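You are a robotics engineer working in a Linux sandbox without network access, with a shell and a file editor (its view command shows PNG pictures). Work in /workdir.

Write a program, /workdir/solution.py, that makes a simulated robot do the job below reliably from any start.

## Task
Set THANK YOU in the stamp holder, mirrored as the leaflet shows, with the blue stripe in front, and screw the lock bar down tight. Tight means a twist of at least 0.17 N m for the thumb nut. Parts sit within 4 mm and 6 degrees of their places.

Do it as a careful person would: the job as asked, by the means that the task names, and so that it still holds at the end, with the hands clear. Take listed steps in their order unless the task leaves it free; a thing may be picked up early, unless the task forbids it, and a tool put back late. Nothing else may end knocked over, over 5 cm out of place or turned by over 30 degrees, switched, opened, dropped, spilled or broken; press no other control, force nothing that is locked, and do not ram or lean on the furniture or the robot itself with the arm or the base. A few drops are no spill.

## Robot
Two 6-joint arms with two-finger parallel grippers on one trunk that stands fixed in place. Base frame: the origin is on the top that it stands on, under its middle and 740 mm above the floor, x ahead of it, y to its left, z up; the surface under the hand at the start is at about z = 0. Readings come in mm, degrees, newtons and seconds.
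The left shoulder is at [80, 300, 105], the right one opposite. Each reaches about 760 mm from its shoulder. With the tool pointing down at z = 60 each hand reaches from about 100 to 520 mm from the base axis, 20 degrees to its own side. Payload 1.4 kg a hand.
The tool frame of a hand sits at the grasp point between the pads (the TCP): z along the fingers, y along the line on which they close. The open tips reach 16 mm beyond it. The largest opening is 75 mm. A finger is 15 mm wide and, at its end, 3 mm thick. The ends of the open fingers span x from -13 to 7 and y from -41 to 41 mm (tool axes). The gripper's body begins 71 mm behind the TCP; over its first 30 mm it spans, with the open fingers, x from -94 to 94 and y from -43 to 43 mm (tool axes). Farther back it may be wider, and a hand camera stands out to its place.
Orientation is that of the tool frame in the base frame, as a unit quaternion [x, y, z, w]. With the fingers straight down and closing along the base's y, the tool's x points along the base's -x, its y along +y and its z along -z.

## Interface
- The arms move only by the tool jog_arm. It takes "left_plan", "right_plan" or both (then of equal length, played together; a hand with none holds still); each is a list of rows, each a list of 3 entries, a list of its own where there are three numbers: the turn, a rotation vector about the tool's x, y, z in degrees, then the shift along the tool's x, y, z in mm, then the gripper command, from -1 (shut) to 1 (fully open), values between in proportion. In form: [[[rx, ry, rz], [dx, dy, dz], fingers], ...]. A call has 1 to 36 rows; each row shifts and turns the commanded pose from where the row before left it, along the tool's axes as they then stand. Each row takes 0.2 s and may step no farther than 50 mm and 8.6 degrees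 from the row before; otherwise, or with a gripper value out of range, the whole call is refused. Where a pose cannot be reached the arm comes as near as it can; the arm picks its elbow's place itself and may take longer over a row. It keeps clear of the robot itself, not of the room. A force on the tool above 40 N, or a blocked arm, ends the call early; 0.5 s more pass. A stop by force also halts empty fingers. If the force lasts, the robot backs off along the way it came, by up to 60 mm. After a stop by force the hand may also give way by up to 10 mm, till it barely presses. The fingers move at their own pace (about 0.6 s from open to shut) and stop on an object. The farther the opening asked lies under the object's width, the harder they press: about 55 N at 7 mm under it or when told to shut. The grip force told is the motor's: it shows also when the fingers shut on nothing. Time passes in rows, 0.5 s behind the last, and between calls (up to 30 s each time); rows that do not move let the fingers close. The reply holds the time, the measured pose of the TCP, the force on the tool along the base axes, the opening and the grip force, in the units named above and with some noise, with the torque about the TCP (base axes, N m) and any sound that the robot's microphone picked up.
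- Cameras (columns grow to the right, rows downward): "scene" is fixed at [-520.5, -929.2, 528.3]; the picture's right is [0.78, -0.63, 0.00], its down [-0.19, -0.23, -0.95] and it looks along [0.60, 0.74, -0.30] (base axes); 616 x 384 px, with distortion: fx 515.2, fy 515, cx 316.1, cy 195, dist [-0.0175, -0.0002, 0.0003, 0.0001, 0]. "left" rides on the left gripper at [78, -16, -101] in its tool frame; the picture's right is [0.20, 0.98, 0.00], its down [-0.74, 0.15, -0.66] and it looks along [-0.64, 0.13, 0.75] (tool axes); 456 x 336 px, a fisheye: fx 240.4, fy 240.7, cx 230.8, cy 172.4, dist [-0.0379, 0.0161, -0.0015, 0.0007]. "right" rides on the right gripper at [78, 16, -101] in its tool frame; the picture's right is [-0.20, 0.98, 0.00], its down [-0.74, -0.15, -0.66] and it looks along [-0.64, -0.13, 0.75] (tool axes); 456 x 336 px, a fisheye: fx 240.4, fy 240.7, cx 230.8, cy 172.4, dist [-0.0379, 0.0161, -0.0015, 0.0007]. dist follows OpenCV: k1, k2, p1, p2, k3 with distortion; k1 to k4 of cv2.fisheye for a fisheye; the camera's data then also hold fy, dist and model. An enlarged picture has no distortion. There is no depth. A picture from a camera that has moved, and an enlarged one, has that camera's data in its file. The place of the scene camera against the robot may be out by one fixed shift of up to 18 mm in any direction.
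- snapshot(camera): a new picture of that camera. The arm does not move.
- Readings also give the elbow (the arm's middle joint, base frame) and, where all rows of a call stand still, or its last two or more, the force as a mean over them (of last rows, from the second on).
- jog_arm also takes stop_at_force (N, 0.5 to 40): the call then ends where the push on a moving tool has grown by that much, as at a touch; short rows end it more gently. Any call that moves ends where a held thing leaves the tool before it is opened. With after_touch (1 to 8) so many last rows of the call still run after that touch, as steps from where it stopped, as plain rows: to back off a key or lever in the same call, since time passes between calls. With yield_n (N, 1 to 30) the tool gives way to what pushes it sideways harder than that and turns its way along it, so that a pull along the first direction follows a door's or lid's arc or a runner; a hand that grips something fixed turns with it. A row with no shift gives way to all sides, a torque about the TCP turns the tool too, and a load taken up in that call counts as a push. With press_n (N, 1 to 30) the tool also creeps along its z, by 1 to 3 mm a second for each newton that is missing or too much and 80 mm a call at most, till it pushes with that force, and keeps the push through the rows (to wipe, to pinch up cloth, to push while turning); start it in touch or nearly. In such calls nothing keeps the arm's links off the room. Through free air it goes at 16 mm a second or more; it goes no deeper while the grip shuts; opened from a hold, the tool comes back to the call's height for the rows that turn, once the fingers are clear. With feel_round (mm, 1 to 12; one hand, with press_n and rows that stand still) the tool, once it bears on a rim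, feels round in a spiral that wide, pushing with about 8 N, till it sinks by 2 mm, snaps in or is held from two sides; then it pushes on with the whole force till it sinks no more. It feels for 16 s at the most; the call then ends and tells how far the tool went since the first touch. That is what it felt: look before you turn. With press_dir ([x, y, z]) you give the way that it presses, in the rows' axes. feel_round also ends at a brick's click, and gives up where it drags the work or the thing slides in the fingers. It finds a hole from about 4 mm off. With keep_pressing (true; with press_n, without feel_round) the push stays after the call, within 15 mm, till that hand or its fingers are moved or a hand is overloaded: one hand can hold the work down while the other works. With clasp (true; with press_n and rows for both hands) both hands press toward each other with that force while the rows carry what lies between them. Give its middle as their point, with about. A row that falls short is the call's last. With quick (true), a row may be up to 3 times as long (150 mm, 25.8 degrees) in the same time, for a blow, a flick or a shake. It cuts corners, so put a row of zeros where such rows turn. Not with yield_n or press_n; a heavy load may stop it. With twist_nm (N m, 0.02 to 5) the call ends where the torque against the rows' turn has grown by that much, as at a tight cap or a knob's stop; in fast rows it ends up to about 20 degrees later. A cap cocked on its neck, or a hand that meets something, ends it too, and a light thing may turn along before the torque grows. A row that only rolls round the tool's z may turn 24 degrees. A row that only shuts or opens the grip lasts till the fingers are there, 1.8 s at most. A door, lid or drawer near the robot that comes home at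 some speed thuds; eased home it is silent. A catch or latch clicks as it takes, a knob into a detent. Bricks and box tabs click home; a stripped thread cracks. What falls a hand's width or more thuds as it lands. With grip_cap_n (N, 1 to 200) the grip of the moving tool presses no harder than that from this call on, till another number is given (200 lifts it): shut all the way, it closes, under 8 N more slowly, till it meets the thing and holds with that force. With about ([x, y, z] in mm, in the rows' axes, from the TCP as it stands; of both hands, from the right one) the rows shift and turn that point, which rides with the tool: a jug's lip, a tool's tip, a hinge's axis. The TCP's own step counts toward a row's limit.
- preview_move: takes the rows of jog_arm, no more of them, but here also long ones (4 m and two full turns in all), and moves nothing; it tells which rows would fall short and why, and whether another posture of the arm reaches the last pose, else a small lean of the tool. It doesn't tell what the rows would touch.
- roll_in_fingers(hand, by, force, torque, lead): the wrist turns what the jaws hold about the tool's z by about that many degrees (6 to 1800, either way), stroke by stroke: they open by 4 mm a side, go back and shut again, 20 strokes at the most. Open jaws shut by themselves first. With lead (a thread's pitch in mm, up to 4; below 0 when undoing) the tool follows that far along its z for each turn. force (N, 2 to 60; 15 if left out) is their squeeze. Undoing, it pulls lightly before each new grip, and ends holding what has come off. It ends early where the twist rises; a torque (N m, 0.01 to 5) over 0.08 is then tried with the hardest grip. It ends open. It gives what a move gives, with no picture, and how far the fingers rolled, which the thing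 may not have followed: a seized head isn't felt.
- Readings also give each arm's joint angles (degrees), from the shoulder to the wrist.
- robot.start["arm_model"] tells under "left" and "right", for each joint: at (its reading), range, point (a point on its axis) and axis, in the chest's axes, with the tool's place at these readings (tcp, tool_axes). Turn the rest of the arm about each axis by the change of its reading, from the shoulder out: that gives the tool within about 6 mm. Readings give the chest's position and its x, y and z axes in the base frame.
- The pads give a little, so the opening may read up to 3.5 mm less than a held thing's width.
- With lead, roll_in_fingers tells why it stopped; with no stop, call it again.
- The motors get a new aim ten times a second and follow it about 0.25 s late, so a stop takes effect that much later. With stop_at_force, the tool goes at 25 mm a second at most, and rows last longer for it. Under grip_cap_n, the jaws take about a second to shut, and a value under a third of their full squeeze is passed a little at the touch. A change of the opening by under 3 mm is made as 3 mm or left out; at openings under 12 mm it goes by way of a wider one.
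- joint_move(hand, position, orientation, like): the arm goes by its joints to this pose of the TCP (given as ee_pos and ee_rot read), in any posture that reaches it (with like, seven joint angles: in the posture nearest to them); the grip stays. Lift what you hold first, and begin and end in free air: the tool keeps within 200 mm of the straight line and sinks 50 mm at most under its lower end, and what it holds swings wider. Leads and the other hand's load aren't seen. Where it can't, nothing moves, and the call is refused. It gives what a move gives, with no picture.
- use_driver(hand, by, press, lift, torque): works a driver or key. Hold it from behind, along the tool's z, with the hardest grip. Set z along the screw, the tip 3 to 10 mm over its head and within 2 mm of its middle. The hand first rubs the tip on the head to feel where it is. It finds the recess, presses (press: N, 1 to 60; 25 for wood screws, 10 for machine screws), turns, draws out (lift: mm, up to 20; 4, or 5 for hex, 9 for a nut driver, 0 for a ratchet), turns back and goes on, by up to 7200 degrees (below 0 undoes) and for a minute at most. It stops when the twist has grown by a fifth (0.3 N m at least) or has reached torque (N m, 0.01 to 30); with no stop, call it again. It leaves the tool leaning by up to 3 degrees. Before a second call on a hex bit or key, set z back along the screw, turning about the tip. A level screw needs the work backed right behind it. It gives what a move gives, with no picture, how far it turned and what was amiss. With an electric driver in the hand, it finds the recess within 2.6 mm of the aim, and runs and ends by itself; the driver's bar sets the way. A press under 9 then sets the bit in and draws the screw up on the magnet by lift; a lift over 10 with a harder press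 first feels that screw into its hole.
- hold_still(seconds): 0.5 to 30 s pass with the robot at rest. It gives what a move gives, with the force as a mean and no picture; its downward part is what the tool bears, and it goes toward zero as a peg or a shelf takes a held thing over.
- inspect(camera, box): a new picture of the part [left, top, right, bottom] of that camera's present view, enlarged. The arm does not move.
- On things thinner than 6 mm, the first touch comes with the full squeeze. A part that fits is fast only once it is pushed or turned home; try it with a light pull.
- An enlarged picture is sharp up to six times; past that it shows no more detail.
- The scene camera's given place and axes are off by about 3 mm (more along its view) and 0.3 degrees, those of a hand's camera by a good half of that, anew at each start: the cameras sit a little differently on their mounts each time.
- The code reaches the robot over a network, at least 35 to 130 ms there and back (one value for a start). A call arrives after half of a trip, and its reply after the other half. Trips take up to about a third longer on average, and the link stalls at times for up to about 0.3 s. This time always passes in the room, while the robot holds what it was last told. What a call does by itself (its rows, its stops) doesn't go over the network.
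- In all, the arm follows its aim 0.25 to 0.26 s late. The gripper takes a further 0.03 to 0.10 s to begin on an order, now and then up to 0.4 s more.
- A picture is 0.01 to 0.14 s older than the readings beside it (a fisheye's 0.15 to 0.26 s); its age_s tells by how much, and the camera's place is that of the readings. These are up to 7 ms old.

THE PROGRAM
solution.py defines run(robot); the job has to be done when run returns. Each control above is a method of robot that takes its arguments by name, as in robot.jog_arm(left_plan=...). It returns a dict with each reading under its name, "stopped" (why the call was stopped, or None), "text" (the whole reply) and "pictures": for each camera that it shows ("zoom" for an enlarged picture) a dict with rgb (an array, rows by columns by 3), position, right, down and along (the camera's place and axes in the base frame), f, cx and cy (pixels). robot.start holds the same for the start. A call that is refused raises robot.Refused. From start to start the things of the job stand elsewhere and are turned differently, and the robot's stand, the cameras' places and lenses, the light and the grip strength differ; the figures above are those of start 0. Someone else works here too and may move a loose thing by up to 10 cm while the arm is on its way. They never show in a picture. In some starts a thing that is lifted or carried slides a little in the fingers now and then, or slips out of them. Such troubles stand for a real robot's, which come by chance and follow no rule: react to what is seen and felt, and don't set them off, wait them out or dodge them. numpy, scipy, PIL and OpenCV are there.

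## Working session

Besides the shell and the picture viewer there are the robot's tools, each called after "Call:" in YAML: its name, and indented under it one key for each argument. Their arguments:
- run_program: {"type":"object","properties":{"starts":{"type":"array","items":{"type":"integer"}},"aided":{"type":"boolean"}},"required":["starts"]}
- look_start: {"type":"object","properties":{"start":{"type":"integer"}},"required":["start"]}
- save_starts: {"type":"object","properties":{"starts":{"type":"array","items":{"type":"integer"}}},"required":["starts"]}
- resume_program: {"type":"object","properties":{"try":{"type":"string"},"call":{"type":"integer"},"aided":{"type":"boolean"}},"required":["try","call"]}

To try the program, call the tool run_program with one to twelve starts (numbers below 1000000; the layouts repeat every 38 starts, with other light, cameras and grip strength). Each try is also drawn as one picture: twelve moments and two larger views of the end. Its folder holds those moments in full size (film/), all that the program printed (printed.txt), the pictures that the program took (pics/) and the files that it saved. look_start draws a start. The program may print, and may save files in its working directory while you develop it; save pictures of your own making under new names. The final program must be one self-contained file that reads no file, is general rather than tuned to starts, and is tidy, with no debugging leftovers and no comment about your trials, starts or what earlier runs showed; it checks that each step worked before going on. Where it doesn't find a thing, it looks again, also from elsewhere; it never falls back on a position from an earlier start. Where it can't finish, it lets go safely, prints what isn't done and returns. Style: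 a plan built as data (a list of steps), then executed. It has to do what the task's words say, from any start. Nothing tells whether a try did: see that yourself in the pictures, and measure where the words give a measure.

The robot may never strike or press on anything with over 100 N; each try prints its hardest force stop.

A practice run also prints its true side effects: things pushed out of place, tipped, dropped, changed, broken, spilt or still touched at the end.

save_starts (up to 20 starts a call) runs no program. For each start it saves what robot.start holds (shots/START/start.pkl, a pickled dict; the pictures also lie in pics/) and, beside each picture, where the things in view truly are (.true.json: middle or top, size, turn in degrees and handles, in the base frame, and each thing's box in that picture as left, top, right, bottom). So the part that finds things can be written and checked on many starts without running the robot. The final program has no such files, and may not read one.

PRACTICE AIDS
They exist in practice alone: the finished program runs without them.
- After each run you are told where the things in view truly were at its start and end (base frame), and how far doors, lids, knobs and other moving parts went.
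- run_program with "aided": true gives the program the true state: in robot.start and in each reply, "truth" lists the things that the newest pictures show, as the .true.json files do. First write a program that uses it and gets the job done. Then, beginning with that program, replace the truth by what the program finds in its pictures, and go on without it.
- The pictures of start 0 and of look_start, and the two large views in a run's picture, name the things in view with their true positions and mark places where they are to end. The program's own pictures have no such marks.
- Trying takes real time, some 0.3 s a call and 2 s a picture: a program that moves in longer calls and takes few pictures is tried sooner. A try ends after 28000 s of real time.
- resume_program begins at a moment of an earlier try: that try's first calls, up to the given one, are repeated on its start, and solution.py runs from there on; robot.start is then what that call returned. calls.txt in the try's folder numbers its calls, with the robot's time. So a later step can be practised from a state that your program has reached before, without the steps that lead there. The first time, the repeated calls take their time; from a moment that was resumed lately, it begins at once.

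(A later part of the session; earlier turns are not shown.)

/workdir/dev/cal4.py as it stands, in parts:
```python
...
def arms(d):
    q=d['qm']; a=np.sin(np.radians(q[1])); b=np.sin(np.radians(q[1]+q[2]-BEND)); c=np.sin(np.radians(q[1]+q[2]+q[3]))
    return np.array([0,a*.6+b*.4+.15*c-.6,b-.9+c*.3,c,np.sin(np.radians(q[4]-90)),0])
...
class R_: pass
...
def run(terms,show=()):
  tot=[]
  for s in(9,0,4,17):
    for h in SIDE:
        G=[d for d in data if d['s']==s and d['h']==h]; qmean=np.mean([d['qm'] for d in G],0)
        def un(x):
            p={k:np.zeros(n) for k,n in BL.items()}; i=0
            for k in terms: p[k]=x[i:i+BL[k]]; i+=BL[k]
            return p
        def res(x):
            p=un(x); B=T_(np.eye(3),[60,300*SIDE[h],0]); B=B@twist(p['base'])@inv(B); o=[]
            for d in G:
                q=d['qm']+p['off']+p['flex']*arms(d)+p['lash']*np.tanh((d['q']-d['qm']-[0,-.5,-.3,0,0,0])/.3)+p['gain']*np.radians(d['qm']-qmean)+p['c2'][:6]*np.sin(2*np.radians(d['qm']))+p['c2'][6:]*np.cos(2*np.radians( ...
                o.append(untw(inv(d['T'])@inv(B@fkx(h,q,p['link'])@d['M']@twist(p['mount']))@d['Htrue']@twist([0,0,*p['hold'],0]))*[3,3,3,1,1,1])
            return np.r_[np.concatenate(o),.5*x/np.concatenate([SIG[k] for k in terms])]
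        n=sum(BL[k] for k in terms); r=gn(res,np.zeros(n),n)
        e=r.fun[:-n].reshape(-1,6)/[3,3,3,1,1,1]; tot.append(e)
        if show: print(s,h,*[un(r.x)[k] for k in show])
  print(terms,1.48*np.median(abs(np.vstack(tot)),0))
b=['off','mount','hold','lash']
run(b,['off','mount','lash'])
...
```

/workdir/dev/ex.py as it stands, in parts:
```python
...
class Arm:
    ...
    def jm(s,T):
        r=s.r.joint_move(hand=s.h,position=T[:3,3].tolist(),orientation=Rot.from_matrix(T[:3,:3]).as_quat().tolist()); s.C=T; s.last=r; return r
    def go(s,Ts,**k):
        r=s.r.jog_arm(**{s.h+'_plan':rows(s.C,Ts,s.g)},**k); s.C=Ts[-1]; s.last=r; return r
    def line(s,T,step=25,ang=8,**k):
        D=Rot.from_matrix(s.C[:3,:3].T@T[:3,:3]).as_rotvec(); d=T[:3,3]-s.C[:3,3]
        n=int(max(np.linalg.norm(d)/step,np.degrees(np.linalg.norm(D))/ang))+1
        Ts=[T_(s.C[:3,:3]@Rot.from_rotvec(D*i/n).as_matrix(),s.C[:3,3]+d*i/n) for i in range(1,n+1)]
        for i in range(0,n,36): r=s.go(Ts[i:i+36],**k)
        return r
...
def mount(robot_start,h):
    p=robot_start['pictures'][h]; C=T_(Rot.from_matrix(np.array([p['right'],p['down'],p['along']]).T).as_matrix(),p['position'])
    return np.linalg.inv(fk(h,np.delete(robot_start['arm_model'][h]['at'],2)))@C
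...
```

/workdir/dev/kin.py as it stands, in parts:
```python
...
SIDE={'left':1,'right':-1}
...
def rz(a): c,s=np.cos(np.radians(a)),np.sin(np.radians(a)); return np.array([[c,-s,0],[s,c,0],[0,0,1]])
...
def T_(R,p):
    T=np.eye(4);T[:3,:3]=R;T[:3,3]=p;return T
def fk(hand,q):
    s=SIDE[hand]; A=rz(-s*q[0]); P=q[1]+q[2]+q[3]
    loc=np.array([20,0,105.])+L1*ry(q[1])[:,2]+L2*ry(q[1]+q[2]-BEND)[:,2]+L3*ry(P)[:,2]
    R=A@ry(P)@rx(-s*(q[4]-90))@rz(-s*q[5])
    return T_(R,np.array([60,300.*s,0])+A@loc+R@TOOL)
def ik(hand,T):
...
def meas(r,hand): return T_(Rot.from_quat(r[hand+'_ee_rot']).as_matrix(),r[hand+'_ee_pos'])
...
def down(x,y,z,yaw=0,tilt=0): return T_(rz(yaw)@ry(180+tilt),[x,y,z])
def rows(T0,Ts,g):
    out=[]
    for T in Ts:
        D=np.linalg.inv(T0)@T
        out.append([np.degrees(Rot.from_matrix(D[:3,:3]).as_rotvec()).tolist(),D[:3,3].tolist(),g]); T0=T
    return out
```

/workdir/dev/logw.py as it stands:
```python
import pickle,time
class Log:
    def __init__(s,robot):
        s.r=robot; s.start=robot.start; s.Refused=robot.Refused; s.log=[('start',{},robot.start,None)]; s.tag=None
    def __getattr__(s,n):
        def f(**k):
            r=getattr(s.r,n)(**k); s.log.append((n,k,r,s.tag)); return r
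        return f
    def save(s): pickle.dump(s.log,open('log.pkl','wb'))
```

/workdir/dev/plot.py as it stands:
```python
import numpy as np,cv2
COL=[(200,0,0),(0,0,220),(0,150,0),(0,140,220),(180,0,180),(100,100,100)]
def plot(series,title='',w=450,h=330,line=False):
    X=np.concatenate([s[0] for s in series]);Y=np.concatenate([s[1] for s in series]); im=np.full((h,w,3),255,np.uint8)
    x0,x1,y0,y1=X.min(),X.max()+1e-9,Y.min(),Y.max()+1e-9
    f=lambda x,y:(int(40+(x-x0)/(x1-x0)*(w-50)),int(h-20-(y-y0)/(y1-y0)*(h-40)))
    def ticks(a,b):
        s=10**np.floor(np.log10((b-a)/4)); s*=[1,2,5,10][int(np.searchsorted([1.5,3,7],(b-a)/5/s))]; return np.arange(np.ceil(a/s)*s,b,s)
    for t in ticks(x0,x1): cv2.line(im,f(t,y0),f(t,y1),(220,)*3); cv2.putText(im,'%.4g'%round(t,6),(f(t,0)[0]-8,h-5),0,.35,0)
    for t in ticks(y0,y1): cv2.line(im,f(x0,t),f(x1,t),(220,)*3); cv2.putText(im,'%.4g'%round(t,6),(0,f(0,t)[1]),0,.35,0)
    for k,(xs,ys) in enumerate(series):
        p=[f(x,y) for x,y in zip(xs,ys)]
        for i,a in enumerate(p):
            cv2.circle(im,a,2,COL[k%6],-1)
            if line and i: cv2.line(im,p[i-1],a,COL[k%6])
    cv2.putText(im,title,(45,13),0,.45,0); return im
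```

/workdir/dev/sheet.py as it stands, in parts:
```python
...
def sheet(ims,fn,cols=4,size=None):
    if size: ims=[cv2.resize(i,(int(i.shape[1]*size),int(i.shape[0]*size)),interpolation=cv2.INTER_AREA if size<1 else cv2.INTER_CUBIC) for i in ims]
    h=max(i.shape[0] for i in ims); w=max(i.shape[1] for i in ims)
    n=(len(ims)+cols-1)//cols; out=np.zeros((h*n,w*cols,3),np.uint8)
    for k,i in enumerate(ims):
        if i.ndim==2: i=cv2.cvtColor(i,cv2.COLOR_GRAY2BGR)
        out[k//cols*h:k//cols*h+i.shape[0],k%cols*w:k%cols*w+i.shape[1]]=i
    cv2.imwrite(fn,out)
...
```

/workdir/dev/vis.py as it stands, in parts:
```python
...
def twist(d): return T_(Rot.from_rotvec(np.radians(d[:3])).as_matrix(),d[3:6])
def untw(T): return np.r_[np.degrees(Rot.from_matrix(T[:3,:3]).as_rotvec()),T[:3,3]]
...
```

View /workdir/pics/a.png

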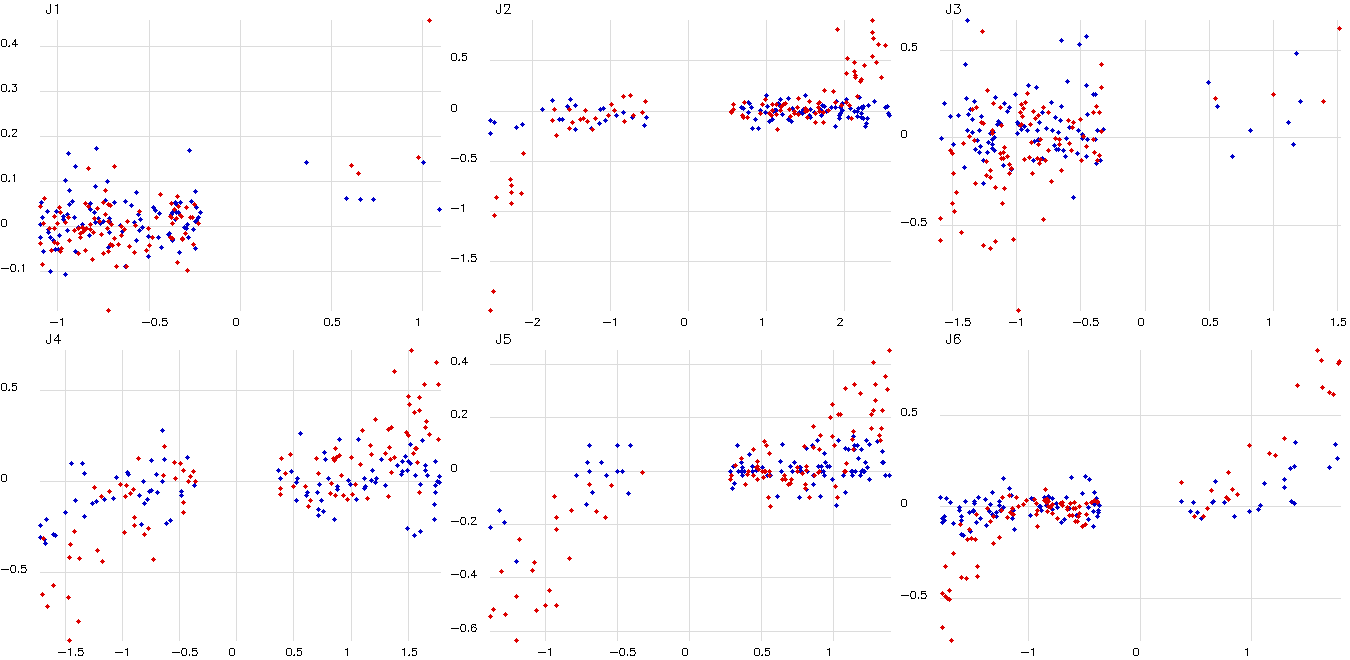

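```bash
cd /workdir; cat > solution.py <<'E'
import sys; sys.path.insert(0,'/workdir/dev')
from ex import *
def run(robot):
    robot=Log(robot); h='left'; a=Arm(robot,h); rng=np.random.default_rng(0); M=mount(robot.start,h)
    T=down(320,20,100,-90); a.jm(down(330,200,130,-20)); a.line(T); q0=ik(h,T); a.jm(T)
    def now(r): return ik(h,meas(r,h))
    s=np.array([1,1,-1,-1,1,1])*2.5
    def centre(tag):
        o=[]
        for k in(1,-1):
            r=a.go([fk(h,q0+k*s*x) for x in(.5,1,1,.8,.6,.45,.3,.2,.1,0,0)]); o.append(now(r)-q0)
        c=(o[0]+o[1])/2; print(tag,'centre',c,'half',(o[0]-o[1])/2*np.sign(s),fk(h,q0+c)[:3,3]-T[:3,3])
    centre('0'); centre('0')
    for i in range(20): a.go([T])
    centre('still'); a.jm(T)
    for i in range(20): a.go([T@T_(np.eye(3),[0,10,0])]*2+[T])
    centre('shift'); a.jm(T)
    for i in range(20): a.go([T@T_(rz(5),[0,0,0])]*2+[T])
    centre('turn'); a.jm(T)
    for i in range(20): a.go([T@T_(rz(5),[0,10,0])]*2+[T])
    centre('both'); a.jm(T)
    for i in range(2): a.go(([T@T_(rz(5),[0,10,0])]*2+[T])*10)
    centre('both in one'); a.jm(T)
    for i in range(20): a.go([T@T_(np.eye(3),[0,.3,0]),T@T_(np.eye(3),[0,.6,0]),T@T_(np.eye(3),[0,.9,0]),T])
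    centre('tiny'); a.jm(T)
    for i in range(20): a.go([T@T_(np.eye(3),[0,.04*(k+1),0]) for k in range(10)]+[T])
    centre('tinier'); a.jm(T); centre('jm')
    robot.save()
E
```

```text
(no output)
```

Call:
run_program:
  starts: [9]

```text
start 9: the program ran to its end; ended at 249 s after 152 calls; force stops 0; side effects: none; picture: runs/012_start9/film.png
truly, at the start (base frame, mm): stamp holder middle [261.0, 19.0, 21.0], turned -97.0 degrees; letter t block middle [416.0, -83.0, 17.0], turned -168.0 degrees; letter h block middle [111.0, 135.0, 17.0], turned -26.0 degrees; letter a block middle [225.0, -119.0, 17.0], turned 112.0 degrees; letter n block middle [408.0, 246.0, 17.0], turned -119.0 degrees; letter k block middle [338.0, 182.0, 17.0], turned 64.0 degrees; heart block middle [292.0, 154.0, 17.0], turned -97.0 degrees; letter y block middle [404.0, -142.0, 17.0], turned -178.0 degrees; letter o block middle [43.0, -104.0, 17.0], turned 117.0 degrees; letter u block middle [254.0, 196.0, 17.0], turned 127.0 degrees; heart block middle [109.0, 51.0, 17.0], turned -7.0 degrees; lock bar middle [391.0, 30.0, 6.0], turned 57.0 degrees; thumb nut middle [356.0, -221.0, 7.0], turned 26.0 degrees; thumb nut middle [123.0, -119.0, 7.0], turned -177.0 degrees; lantern post middle [385.0, -333.0, 80.0], turned 90.0 degrees; letter v block middle [275.0, 315.0, 17.0], turned -89.0 degrees
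truly, at the end (base frame, mm): stamp holder middle [261.0, 19.0, 21.0], turned -97.0 degrees; letter t block middle [416.0, -83.0, 17.0], turned -168.0 degrees; letter h block middle [111.0, 135.0, 17.0], turned -26.0 degrees; letter a block middle [225.0, -119.0, 17.0], turned 112.0 degrees; letter n block middle [408.0, 246.0, 17.0], turned -119.0 degrees; letter k block middle [338.0, 182.0, 17.0], turned 64.0 degrees; heart block middle [292.0, 154.0, 17.0], turned -97.0 degrees; letter y block middle [404.0, -142.0, 17.0], turned -178.0 degrees; letter o block middle [43.0, -104.0, 17.0], turned 117.0 degrees; letter u block middle [254.0, 196.0, 17.0], turned 127.0 degrees; heart block middle [109.0, 51.0, 17.0], turned -7.0 degrees; lock bar middle [391.0, 30.0, 6.0], turned 57.0 degrees; thumb nut middle [356.0, -221.0, 7.0], turned 26.0 degrees; thumb nut middle [123.0, -119.0, 7.0], turned -177.0 degrees; lantern post middle [385.0, -333.0, 80.0], turned 90.0 degrees; letter e block middle [275.0, -195.0, 17.0], turned -87.0 degrees
0 centre [-0.05  0.19  0.3  -0.04 -0.09 -0.14] half [0.55 0.86 1.01 0.84 0.5  0.8 ] [-0.53  0.88 -2.41]
0 centre [ 0.03  0.23  0.26  0.03 -0.05 -0.22] half [0.41 0.68 0.78 0.82 0.55 0.82] [-0.81  0.72 -2.41]
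still centre [ 0.06  0.24  0.    0.05 -0.02 -0.03] half [0.43 0.73 0.85 0.92 0.57 0.99] [-0.45 -0.12 -1.51]
shift centre [-0.03 -0.04 -0.36  0.35  0.02  0.17] half [0.62 0.85 0.56 0.98 0.54 0.9 ] [0.02 0.22 1.86]
turn centre [ 0.1   0.05  0.16  0.09 -0.02  0.1 ] half [0.52 0.75 0.88 0.68 0.55 1.01] [-1.24  0.28 -0.85]
both centre [ 0.12  0.09  0.38 -0.23 -0.02  0.28] half [0.38 0.94 0.94 0.74 0.54 0.7 ] [-1.2  -0.18 -2.14]
both in one centre [ 0.17  0.29  0.37 -0.02 -0.01  0.17] half [0.63 0.92 0.83 0.65 0.69 0.8 ] [-1.88  0.32 -3.24]
tiny centre [ 0.06  0.29  0.03 -0.04 -0.08  0.02] half [0.55 0.57 0.94 0.64 0.74 0.92] [-0.49 -0.42 -2.03]
tinier centre [ 0.83 -1.31  2.35 -0.68  0.02  0.58] half [0.43 0.88 0.54 0.96 0.59 0.84] [-8.4   1.36 -1.09]
jm centre [-0.    0.13  0.7  -0.26 -0.12 -0.  ] half [0.51 1.29 0.96 0.51 0.53 0.84] [-1.33  1.15 -3.65]
```

```bash
cd /workdir; cat > solution.py <<'E'
import sys; sys.path.insert(0,'/workdir/dev')
from ex import *
def run(robot):
    robot=Log(robot); rng=np.random.default_rng(0); out=[]
    d=np.array([.55,1.1,.85,.8,.6,.9])
    for h,T in(('left',down(320,20,110,-90)),('right',down(240,-60,110,20))):
        a=Arm(robot,h); a.jm(down(330,200*SIDE[h],130,0)); a.line(T); q0=ik(h,T); print(q0)
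        def now(r): return ik(h,meas(r,h))
        g=np.array([0,.2,.2,0,0,0])
        for i in range(160):
            if i%8==0:
                q=now(a.last); q=now(a.jm(fk(h,q-g)))
            while True:
                n=1+i%2; s=np.where(abs(q-g-q0)>1.5,-np.sign(q-g-q0),rng.choice([-1,1],6)); u=s*d*(rng.uniform(1,5,6) if n==1 else rng.uniform(.8,3.2,6))*(rng.random(6)<.75)
                c=q-g; Ts=[fk(h,c+u)]*n+[fk(h,c)]; rr=rows(a.C,Ts,1)
                if max(np.linalg.norm(r[0]) for r in rr)<8.5 and max(np.linalg.norm(r[1]) for r in rr)<49: break
            r=a.go(Ts); q1=now(r); out.append(np.r_[SIDE[h],n,u,q1-q]); q=q1
        a.line(down(260,290*SIDE[h],150,0))
    np.save('pulse.npy',out)
E
```

```text
(no output)
```

Call:
run_program:
  starts: [4]

```text
start 4: the program ran to its end; ended at 388 s after 366 calls; force stops 0; side effects: none; picture: runs/013_start4/film.png
truly, at the start (base frame, mm): stamp holder middle [294.0, 5.0, 21.0], turned -93.0 degrees; letter t block middle [151.0, 45.0, 17.0], turned 79.0 degrees; letter h block middle [269.0, 207.0, 17.0], turned 90.0 degrees; letter a block middle [277.0, -135.0, 17.0], turned -134.0 degrees; letter n block middle [352.0, 257.0, 17.0], turned -15.0 degrees; letter k block middle [104.0, -62.0, 17.0], turned -28.0 degrees; heart block middle [248.0, 129.0, 17.0], turned 78.0 degrees; letter y block middle [309.0, -190.0, 17.0], turned 132.0 degrees; letter o block middle [378.0, -225.0, 17.0], turned -36.0 degrees; letter u block middle [154.0, 85.0, 17.0], turned -177.0 degrees; lock bar middle [404.0, 51.0, 6.0], turned 69.0 degrees; thumb nut middle [203.0, 81.0, 7.0], turned 142.0 degrees; thumb nut middle [159.0, -80.0, 7.0], turned -24.0 degrees; lantern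 post middle [385.0, -383.0, 80.0], turned 90.0 degrees; lantern post middle [385.0, -431.0, 80.0], turned 90.0 degrees; letter v block middle [275.0, 265.0, 17.0], turned -89.0 degrees
truly, at the end (base frame, mm): stamp holder middle [294.0, 5.0, 21.0], turned -93.0 degrees; letter t block middle [151.0, 45.0, 17.0], turned 79.0 degrees; letter h block middle [269.0, 207.0, 17.0], turned 90.0 degrees; letter a block middle [277.0, -135.0, 17.0], turned -134.0 degrees; letter n block middle [396.0, 228.0, 17.0], turned -12.0 degrees; letter k block middle [104.0, -62.0, 17.0], turned -28.0 degrees; heart block middle [248.0, 129.0, 17.0], turned 78.0 degrees; letter y block middle [309.0, -190.0, 17.0], turned 132.0 degrees; letter o block middle [378.0, -225.0, 17.0], turned -36.0 degrees; letter u block middle [154.0, 85.0, 17.0], turned -177.0 degrees; lock bar middle [404.0, 51.0, 6.0], turned 69.0 degrees; thumb nut middle [203.0, 81.0, 7.0], turned 142.0 degrees; thumb nut middle [159.0, -80.0, 7.0], turned -24.0 degrees; letter e block middle [275.0, -245.0, 17.0], turned -87.0 degrees; letter v block middle [275.0, 265.0, 17.0], turned -89.0 degrees; letter l block middle [210.0, -245.0, 17.0], turned -97.0 degrees
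[ 51.25  33.15  65.07  81.78  90.   -38.75]
[49.05 14.4  91.7  73.9  90.   29.05]
```

```bash
cd /workdir; python3 - <<'E'
import sys,glob; sys.path.insert(0,'dev')
from plot import *; from sheet import sheet
o=np.load(sorted(glob.glob('runs/*/pulse.npy'))[-1])
sheet([plot([(o[(o[:,0]==s)&(o[:,1]==n),2+j],o[(o[:,0]==s)&(o[:,1]==n),8+j]) for n in(1,2) for s in(1,-1)],f'J{j+1} blue/red n=1 L/R, green/orange n=2',600,400) for j in range(6)],'pics/a.png',3)
E
```

```text
(no output)
```

View /workdir/pics/a.png

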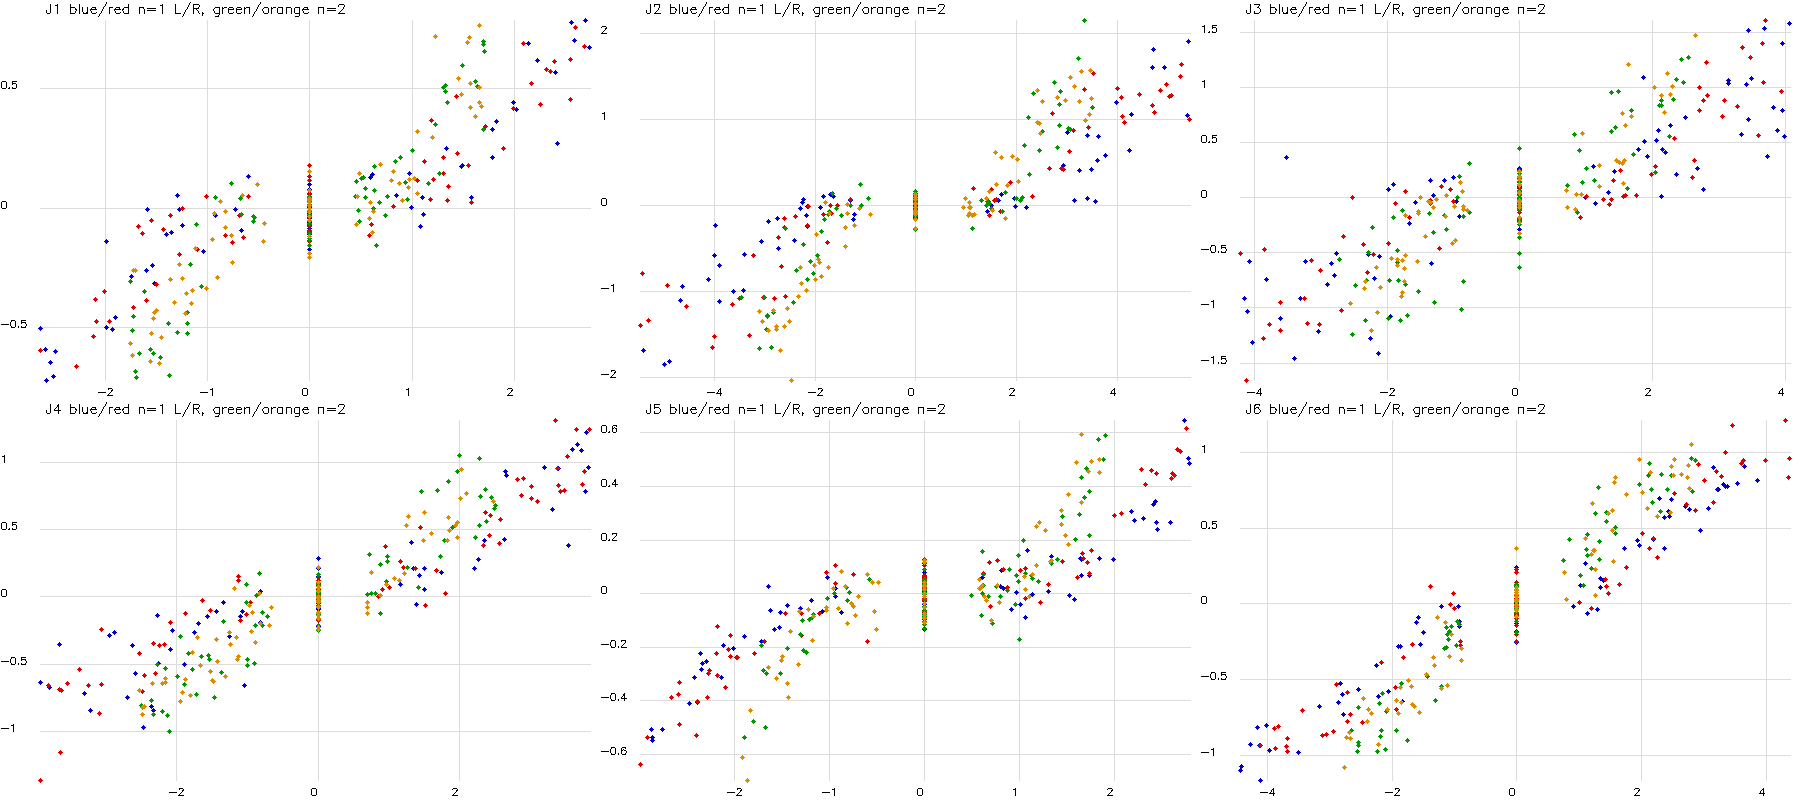

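```bash
cd /workdir
mkdir -p dev/parts; cat > dev/build.py <<'E'
import glob
src='\n\n'.join(open(f).read().strip('\n')+'\n' for f in sorted(glob.glob('/workdir/dev/parts/*.py')))
open('/workdir/dev/prog.py','w').write(src)
compile(src,'prog.py','exec')
E
cat > dev/parts/10_geometry.py <<'E'
"""Set THANK YOU in the stamp holder and screw the lock bar down.

Lengths are in mm and angles in degrees; a pose is a 4 x 4 matrix.
"""
import itertools
from dataclasses import dataclass

import cv2
import numpy as np
from scipy import ndimage
from scipy.spatial.transform import Rotation


class Trouble(Exception):
    """A step did not work."""


# ---------------------------------------------------------------- geometry

def rot_x(angle):
    c, s = np.cos(np.radians(angle)), np.sin(np.radians(angle))
    return np.array([[1, 0, 0], [0, c, -s], [0, s, c]])


def rot_y(angle):
    c, s = np.cos(np.radians(angle)), np.sin(np.radians(angle))
    return np.array([[c, 0, s], [0, 1, 0], [-s, 0, c]])


def rot_z(angle):
    c, s = np.cos(np.radians(angle)), np.sin(np.radians(angle))
    return np.array([[c, -s, 0], [s, c, 0], [0, 0, 1]])


def pose(rotation=None, position=(0, 0, 0)):
    result = np.eye(4)
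    if rotation is not None:
        result[:3, :3] = rotation
    result[:3, 3] = position
    return result


def shift(x=0.0, y=0.0, z=0.0):
    return pose(None, (x, y, z))


def flat(x, y, yaw, z=0.0):
    return pose(rot_z(yaw), (x, y, z))


def inv(a):
    return pose(a[:3, :3].T, -a[:3, :3].T @ a[:3, 3])


def apply(a, points):
    return np.asarray(points, float) @ a[:3, :3].T + a[:3, 3]


def from_vector(v):
    """Pose from a rotation vector followed by a shift."""
    return pose(cv2.Rodrigues(np.radians(np.array(v[:3], float)))[0], v[3:6])


def to_vector(a):
    return np.r_[np.degrees(Rotation.from_matrix(a[:3, :3]).as_rotvec()), a[:3, 3]]


def blend(a, b, share):
    turn = to_vector(inv(a) @ b)[:3] * share
    return pose(a[:3, :3] @ from_vector(np.r_[turn, 0, 0, 0])[:3, :3], a[:3, 3] + share * (b[:3, 3] - a[:3, 3]))


def yaw_of(a):
    return np.degrees(np.arctan2(a[1, 0] - a[0, 1], a[0, 0] + a[1, 1]))


def tilt_of(a):
    return np.degrees(np.arccos(np.clip(a[2, 2], -1, 1)))


def wrap(angle, period=360.0):
    return (angle + period / 2) % period - period / 2


def norm(v, axis=None):
    return np.linalg.norm(v, axis=axis)


def apart(a, b):
    """Distance of two poses along the table."""
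    return norm(a[:2, 3] - b[:2, 3])


def corners(low, high):
    return np.array(list(itertools.product(*zip(low, high))), float)


def jacobian(function, x, step=1e-3):
    value = function(x)
    return value, np.array([(function(x + step * unit) - value) / step for unit in np.eye(len(x))]).T


# -------------------------------------------------------------- kinematics

SIDES = {"left": 1, "right": -1}
UPPER_ARM, FOREARM, FOREARM_BEND, WRIST = 264.0, 252.24, 13.76, 74.0
TOOL = np.array([44.0, 0.0, 166.4])
SHOULDER = np.array([20.0, 0.0, 105.0])
JOINT_LOW = np.array([-148, -88, 2, -88, 2, -118.0])
JOINT_HIGH = np.array([173, 118, 175, 88, 178, 118.0])


def arm_foot(side):
    return np.array([60.0, 300.0 * side, 0.0])


def forward(side, q):
    swing, pitch = rot_z(-side * q[0]), rot_y(q[1] + q[2] + q[3])
    wrist = (SHOULDER + UPPER_ARM * rot_y(q[1])[:, 2] + FOREARM * rot_y(q[1] + q[2] - FOREARM_BEND)[:, 2]
             + WRIST * pitch[:, 2])
    rotation = swing @ pitch @ rot_x(-side * (q[4] - 90)) @ rot_z(-side * q[5])
    return pose(rotation, arm_foot(side) + swing @ wrist + rotation @ TOOL)


def inverse(side, tool):
    """Joint angles for a tool pose, or None beyond the arm's length."""
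    wrist = tool[:3, 3] - tool[:3, :3] @ TOOL - arm_foot(side)
    swing = np.degrees(np.arctan2(wrist[1], wrist[0]))
    m = rot_z(-swing) @ tool[:3, :3]
    sideways = -np.degrees(np.arcsin(np.clip(m[1, 2], -1, 1)))
    pitch = np.degrees(np.arctan2(m[0, 2], m[2, 2])) % 360
    roll = np.degrees(np.arctan2(m[1, 0], m[1, 1]))
    x, _, z = rot_z(-swing) @ wrist - SHOULDER - WRIST * rot_y(pitch)[:, 2]
    cosine = (x * x + z * z - UPPER_ARM ** 2 - FOREARM ** 2) / (2 * UPPER_ARM * FOREARM)
    if abs(cosine) > 1:
        return None
    bend = np.arccos(cosine)
    shoulder = np.degrees(np.arctan2(x, z) - np.arctan2(FOREARM * np.sin(bend), UPPER_ARM + FOREARM * cosine))
    elbow = np.degrees(bend) + FOREARM_BEND
    return np.array([-side * swing, shoulder, elbow, pitch - shoulder - elbow, 90 - side * sideways, -side * roll])


def joint_room(q):
    """How far the joint nearest to its end is from it."""
    return -99.0 if q is None else min((q - JOINT_LOW).min(), (JOINT_HIGH - q).min())


def tool_down(x, y, z, yaw, lean=0.0):
    """Fingers down, the camera looking along yaw; lean tips the fingers that way."""
    return pose(rot_z(yaw) @ rot_y(180 - lean), (x, y, z))
E
python3 - <<'E'
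import sys; sys.path.insert(0,'/workdir/dev')
src=open('/workdir/dev/cal4.py').read(); src=src[:src.index("b=['off'")]
src=src.replace("        if show: print","""        p=un(r.x); B=T_(np.eye(3),[60,300*SIDE[h],0]); B=B@twist(p['base'])@inv(B); o=[]
        for T in(down(400,294*SIDE[h],120),down(300,294*SIDE[h],60),down(300,0,60)):
            q=ik(h,T); o.append((B@fk(h,q+p['off']+p['flex']*arms(dict(qm=q))))[:3,3]-T[:3,3])
        print(*o,untw(inv(T)@B@fk(h,q+p['off']))[:3],p['hold'])
        if show: print""")
exec(src); run(['off','mount','hold','lash','base','flex'])
E
```

```text
[-0.86  2.13 -2.18] [-0.87  0.59 -1.46] [ 6.28 11.72 -4.35] [-2.91  2.63 -2.62] [ 0.46  0.01 -0.09]
[ 2.67  1.3  -1.61] [ 3.43 -0.13 -1.86] [-6.93 19.33 -6.67] [-3.06 -6.3  -3.58] [ 0.79 -0.01  0.14]
[-0.85  1.14 -5.16] [-2.36 -1.16 -4.47] [-0.7   5.63 -6.8 ] [ 0.43  2.49 -2.19] [ 0.29  0.03 -0.03]
[ 0.01 -1.27 -2.38] [-0.01 -0.97 -1.7 ] [ 0.17 -2.18 -4.63] [ 1.23 -0.18  0.39] [-0.12 -0.   -0.02]
[-1.75  4.93 -4.75] [-2.48  2.37 -3.74] [ 3.47 17.44 -3.62] [-1.53  4.37  7.07] [ 0.5  -0.01 -0.11]
[-2.04 -2.11 -2.45] [-2.17 -1.2  -1.35] [ 3.15 -5.78 -4.21] [2.44 0.27 6.31] [-0.23 -0.01 -0.04]
[ 0.72  0.16 -4.65] [ 0.41  0.67 -3.52] [ 1.44  5.05 -7.5 ] [-2.4   0.32 -1.04] [ 0.3   0.01 -0.05]
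[-0.75 -1.26 -5.25] [-1.24 -0.73 -4.67] [-3.16  5.52 -7.44] [-1.3  -1.46  3.79] [ 0.26 -0.02  0.06]
['off', 'mount', 'hold', 'lash', 'base', 'flex'] [0.14 0.14 0.09 0.32 0.39 0.36]
```

```bash
cd /workdir && ls && ls dev dev/parts && cat dev/parts/10_geometry.py && cat dev/build.py
```

```text
dev
pics
runs
shots
solution.py
start0
tab.py
dev:
__pycache__
ba0.py
build.py
cal1.pkl
cal1.py
cal2.py
cal3.pkl
cal3.py
cal4.py
ex.py
kin.py
logw.py
parts
plot.py
sheet.py
vis.py

dev/parts:
10_geometry.py
"""Set THANK YOU in the stamp holder and screw the lock bar down.

Lengths are in mm and angles in degrees; a pose is a 4 x 4 matrix.
"""
import itertools
from dataclasses import dataclass

import cv2
import numpy as np
from scipy import ndimage
from scipy.spatial.transform import Rotation


class Trouble(Exception):
    """A step did not work."""


# ---------------------------------------------------------------- geometry

def rot_x(angle):
    c, s = np.cos(np.radians(angle)), np.sin(np.radians(angle))
    return np.array([[1, 0, 0], [0, c, -s], [0, s, c]])


def rot_y(angle):
    c, s = np.cos(np.radians(angle)), np.sin(np.radians(angle))
    return np.array([[c, 0, s], [0, 1, 0], [-s, 0, c]])


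def rot_z(angle):
    c, s = np.cos(np.radians(angle)), np.sin(np.radians(angle))
    return np.array([[c, -s, 0], [s, c, 0], [0, 0, 1]])


def pose(rotation=None, position=(0, 0, 0)):
    result = np.eye(4)
    if rotation is not None:
        result[:3, :3] = rotation
    result[:3, 3] = position
    return result


def shift(x=0.0, y=0.0, z=0.0):
    return pose(None, (x, y, z))


def flat(x, y, yaw, z=0.0):
    return pose(rot_z(yaw), (x, y, z))


def inv(a):
    return pose(a[:3, :3].T, -a[:3, :3].T @ a[:3, 3])


def apply(a, points):
    return np.asarray(points, float) @ a[:3, :3].T + a[:3, 3]


def from_vector(v):
    """Pose from a rotation vector followed by a shift."""
    return pose(cv2.Rodrigues(np.radians(np.array(v[:3], float)))[0], v[3:6])


def to_vector(a):
    return np.r_[np.degrees(Rotation.from_matrix(a[:3, :3]).as_rotvec()), a[:3, 3]]


def blend(a, b, share):
    turn = to_vector(inv(a) @ b)[:3] * share
    return pose(a[:3, :3] @ from_vector(np.r_[turn, 0, 0, 0])[:3, :3], a[:3, 3] + share * (b[:3, 3] - a[:3, 3]))


def yaw_of(a):
    return np.degrees(np.arctan2(a[1, 0] - a[0, 1], a[0, 0] + a[1, 1]))


def tilt_of(a):
    return np.degrees(np.arccos(np.clip(a[2, 2], -1, 1)))


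def wrap(angle, period=360.0):
    return (angle + period / 2) % period - period / 2


def norm(v, axis=None):
    return np.linalg.norm(v, axis=axis)


def apart(a, b):
    """Distance of two poses along the table."""
    return norm(a[:2, 3] - b[:2, 3])


def corners(low, high):
    return np.array(list(itertools.product(*zip(low, high))), float)


def jacobian(function, x, step=1e-3):
    value = function(x)
    return value, np.array([(function(x + step * unit) - value) / step for unit in np.eye(len(x))]).T


# -------------------------------------------------------------- kinematics

SIDES = {"left": 1, "right": -1}
UPPER_ARM, FOREARM, FOREARM_BEND, WRIST = 264.0, 252.24, 13.76, 74.0
TOOL = np.array([44.0, 0.0, 166.4])
SHOULDER = np.array([20.0, 0.0, 105.0])
JOINT_LOW = np.array([-148, -88, 2, -88, 2, -118.0])
JOINT_HIGH = np.array([173, 118, 175, 88, 178, 118.0])


def arm_foot(side):
    return np.array([60.0, 300.0 * side, 0.0])


def forward(side, q):
    swing, pitch = rot_z(-side * q[0]), rot_y(q[1] + q[2] + q[3])
    wrist = (SHOULDER + UPPER_ARM * rot_y(q[1])[:, 2] + FOREARM * rot_y(q[1] + q[2] - FOREARM_BEND)[:, 2]
             + WRIST * pitch[:, 2])
    rotation = swing @ pitch @ rot_x(-side * (q[4] - 90)) @ rot_z(-side * q[5])
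    return pose(rotation, arm_foot(side) + swing @ wrist + rotation @ TOOL)


def inverse(side, tool):
    """Joint angles for a tool pose, or None beyond the arm's length."""
    wrist = tool[:3, 3] - tool[:3, :3] @ TOOL - arm_foot(side)
    swing = np.degrees(np.arctan2(wrist[1], wrist[0]))
    m = rot_z(-swing) @ tool[:3, :3]
    sideways = -np.degrees(np.arcsin(np.clip(m[1, 2], -1, 1)))
    pitch = np.degrees(np.arctan2(m[0, 2], m[2, 2])) % 360
    roll = np.degrees(np.arctan2(m[1, 0], m[1, 1]))
    x, _, z = rot_z(-swing) @ wrist - SHOULDER - WRIST * rot_y(pitch)[:, 2]
    cosine = (x * x + z * z - UPPER_ARM ** 2 - FOREARM ** 2) / (2 * UPPER_ARM * FOREARM)
    if abs(cosine) > 1:
        return None
    bend = np.arccos(cosine)
    shoulder = np.degrees(np.arctan2(x, z) - np.arctan2(FOREARM * np.sin(bend), UPPER_ARM + FOREARM * cosine))
    elbow = np.degrees(bend) + FOREARM_BEND
    return np.array([-side * swing, shoulder, elbow, pitch - shoulder - elbow, 90 - side * sideways, -side * roll])


def joint_room(q):
    """How far the joint nearest to its end is from it."""
    return -99.0 if q is None else min((q - JOINT_LOW).min(), (JOINT_HIGH - q).min())


def tool_down(x, y, z, yaw, lean=0.0):
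    """Fingers down, the camera looking along yaw; lean tips the fingers that way."""
    return pose(rot_z(yaw) @ rot_y(180 - lean), (x, y, z))
import glob
src='\n\n'.join(open(f).read().strip('\n')+'\n' for f in sorted(glob.glob('/workdir/dev/parts/*.py')))
open('/workdir/dev/prog.py','w').write(src)
compile(src,'prog.py','exec')
```

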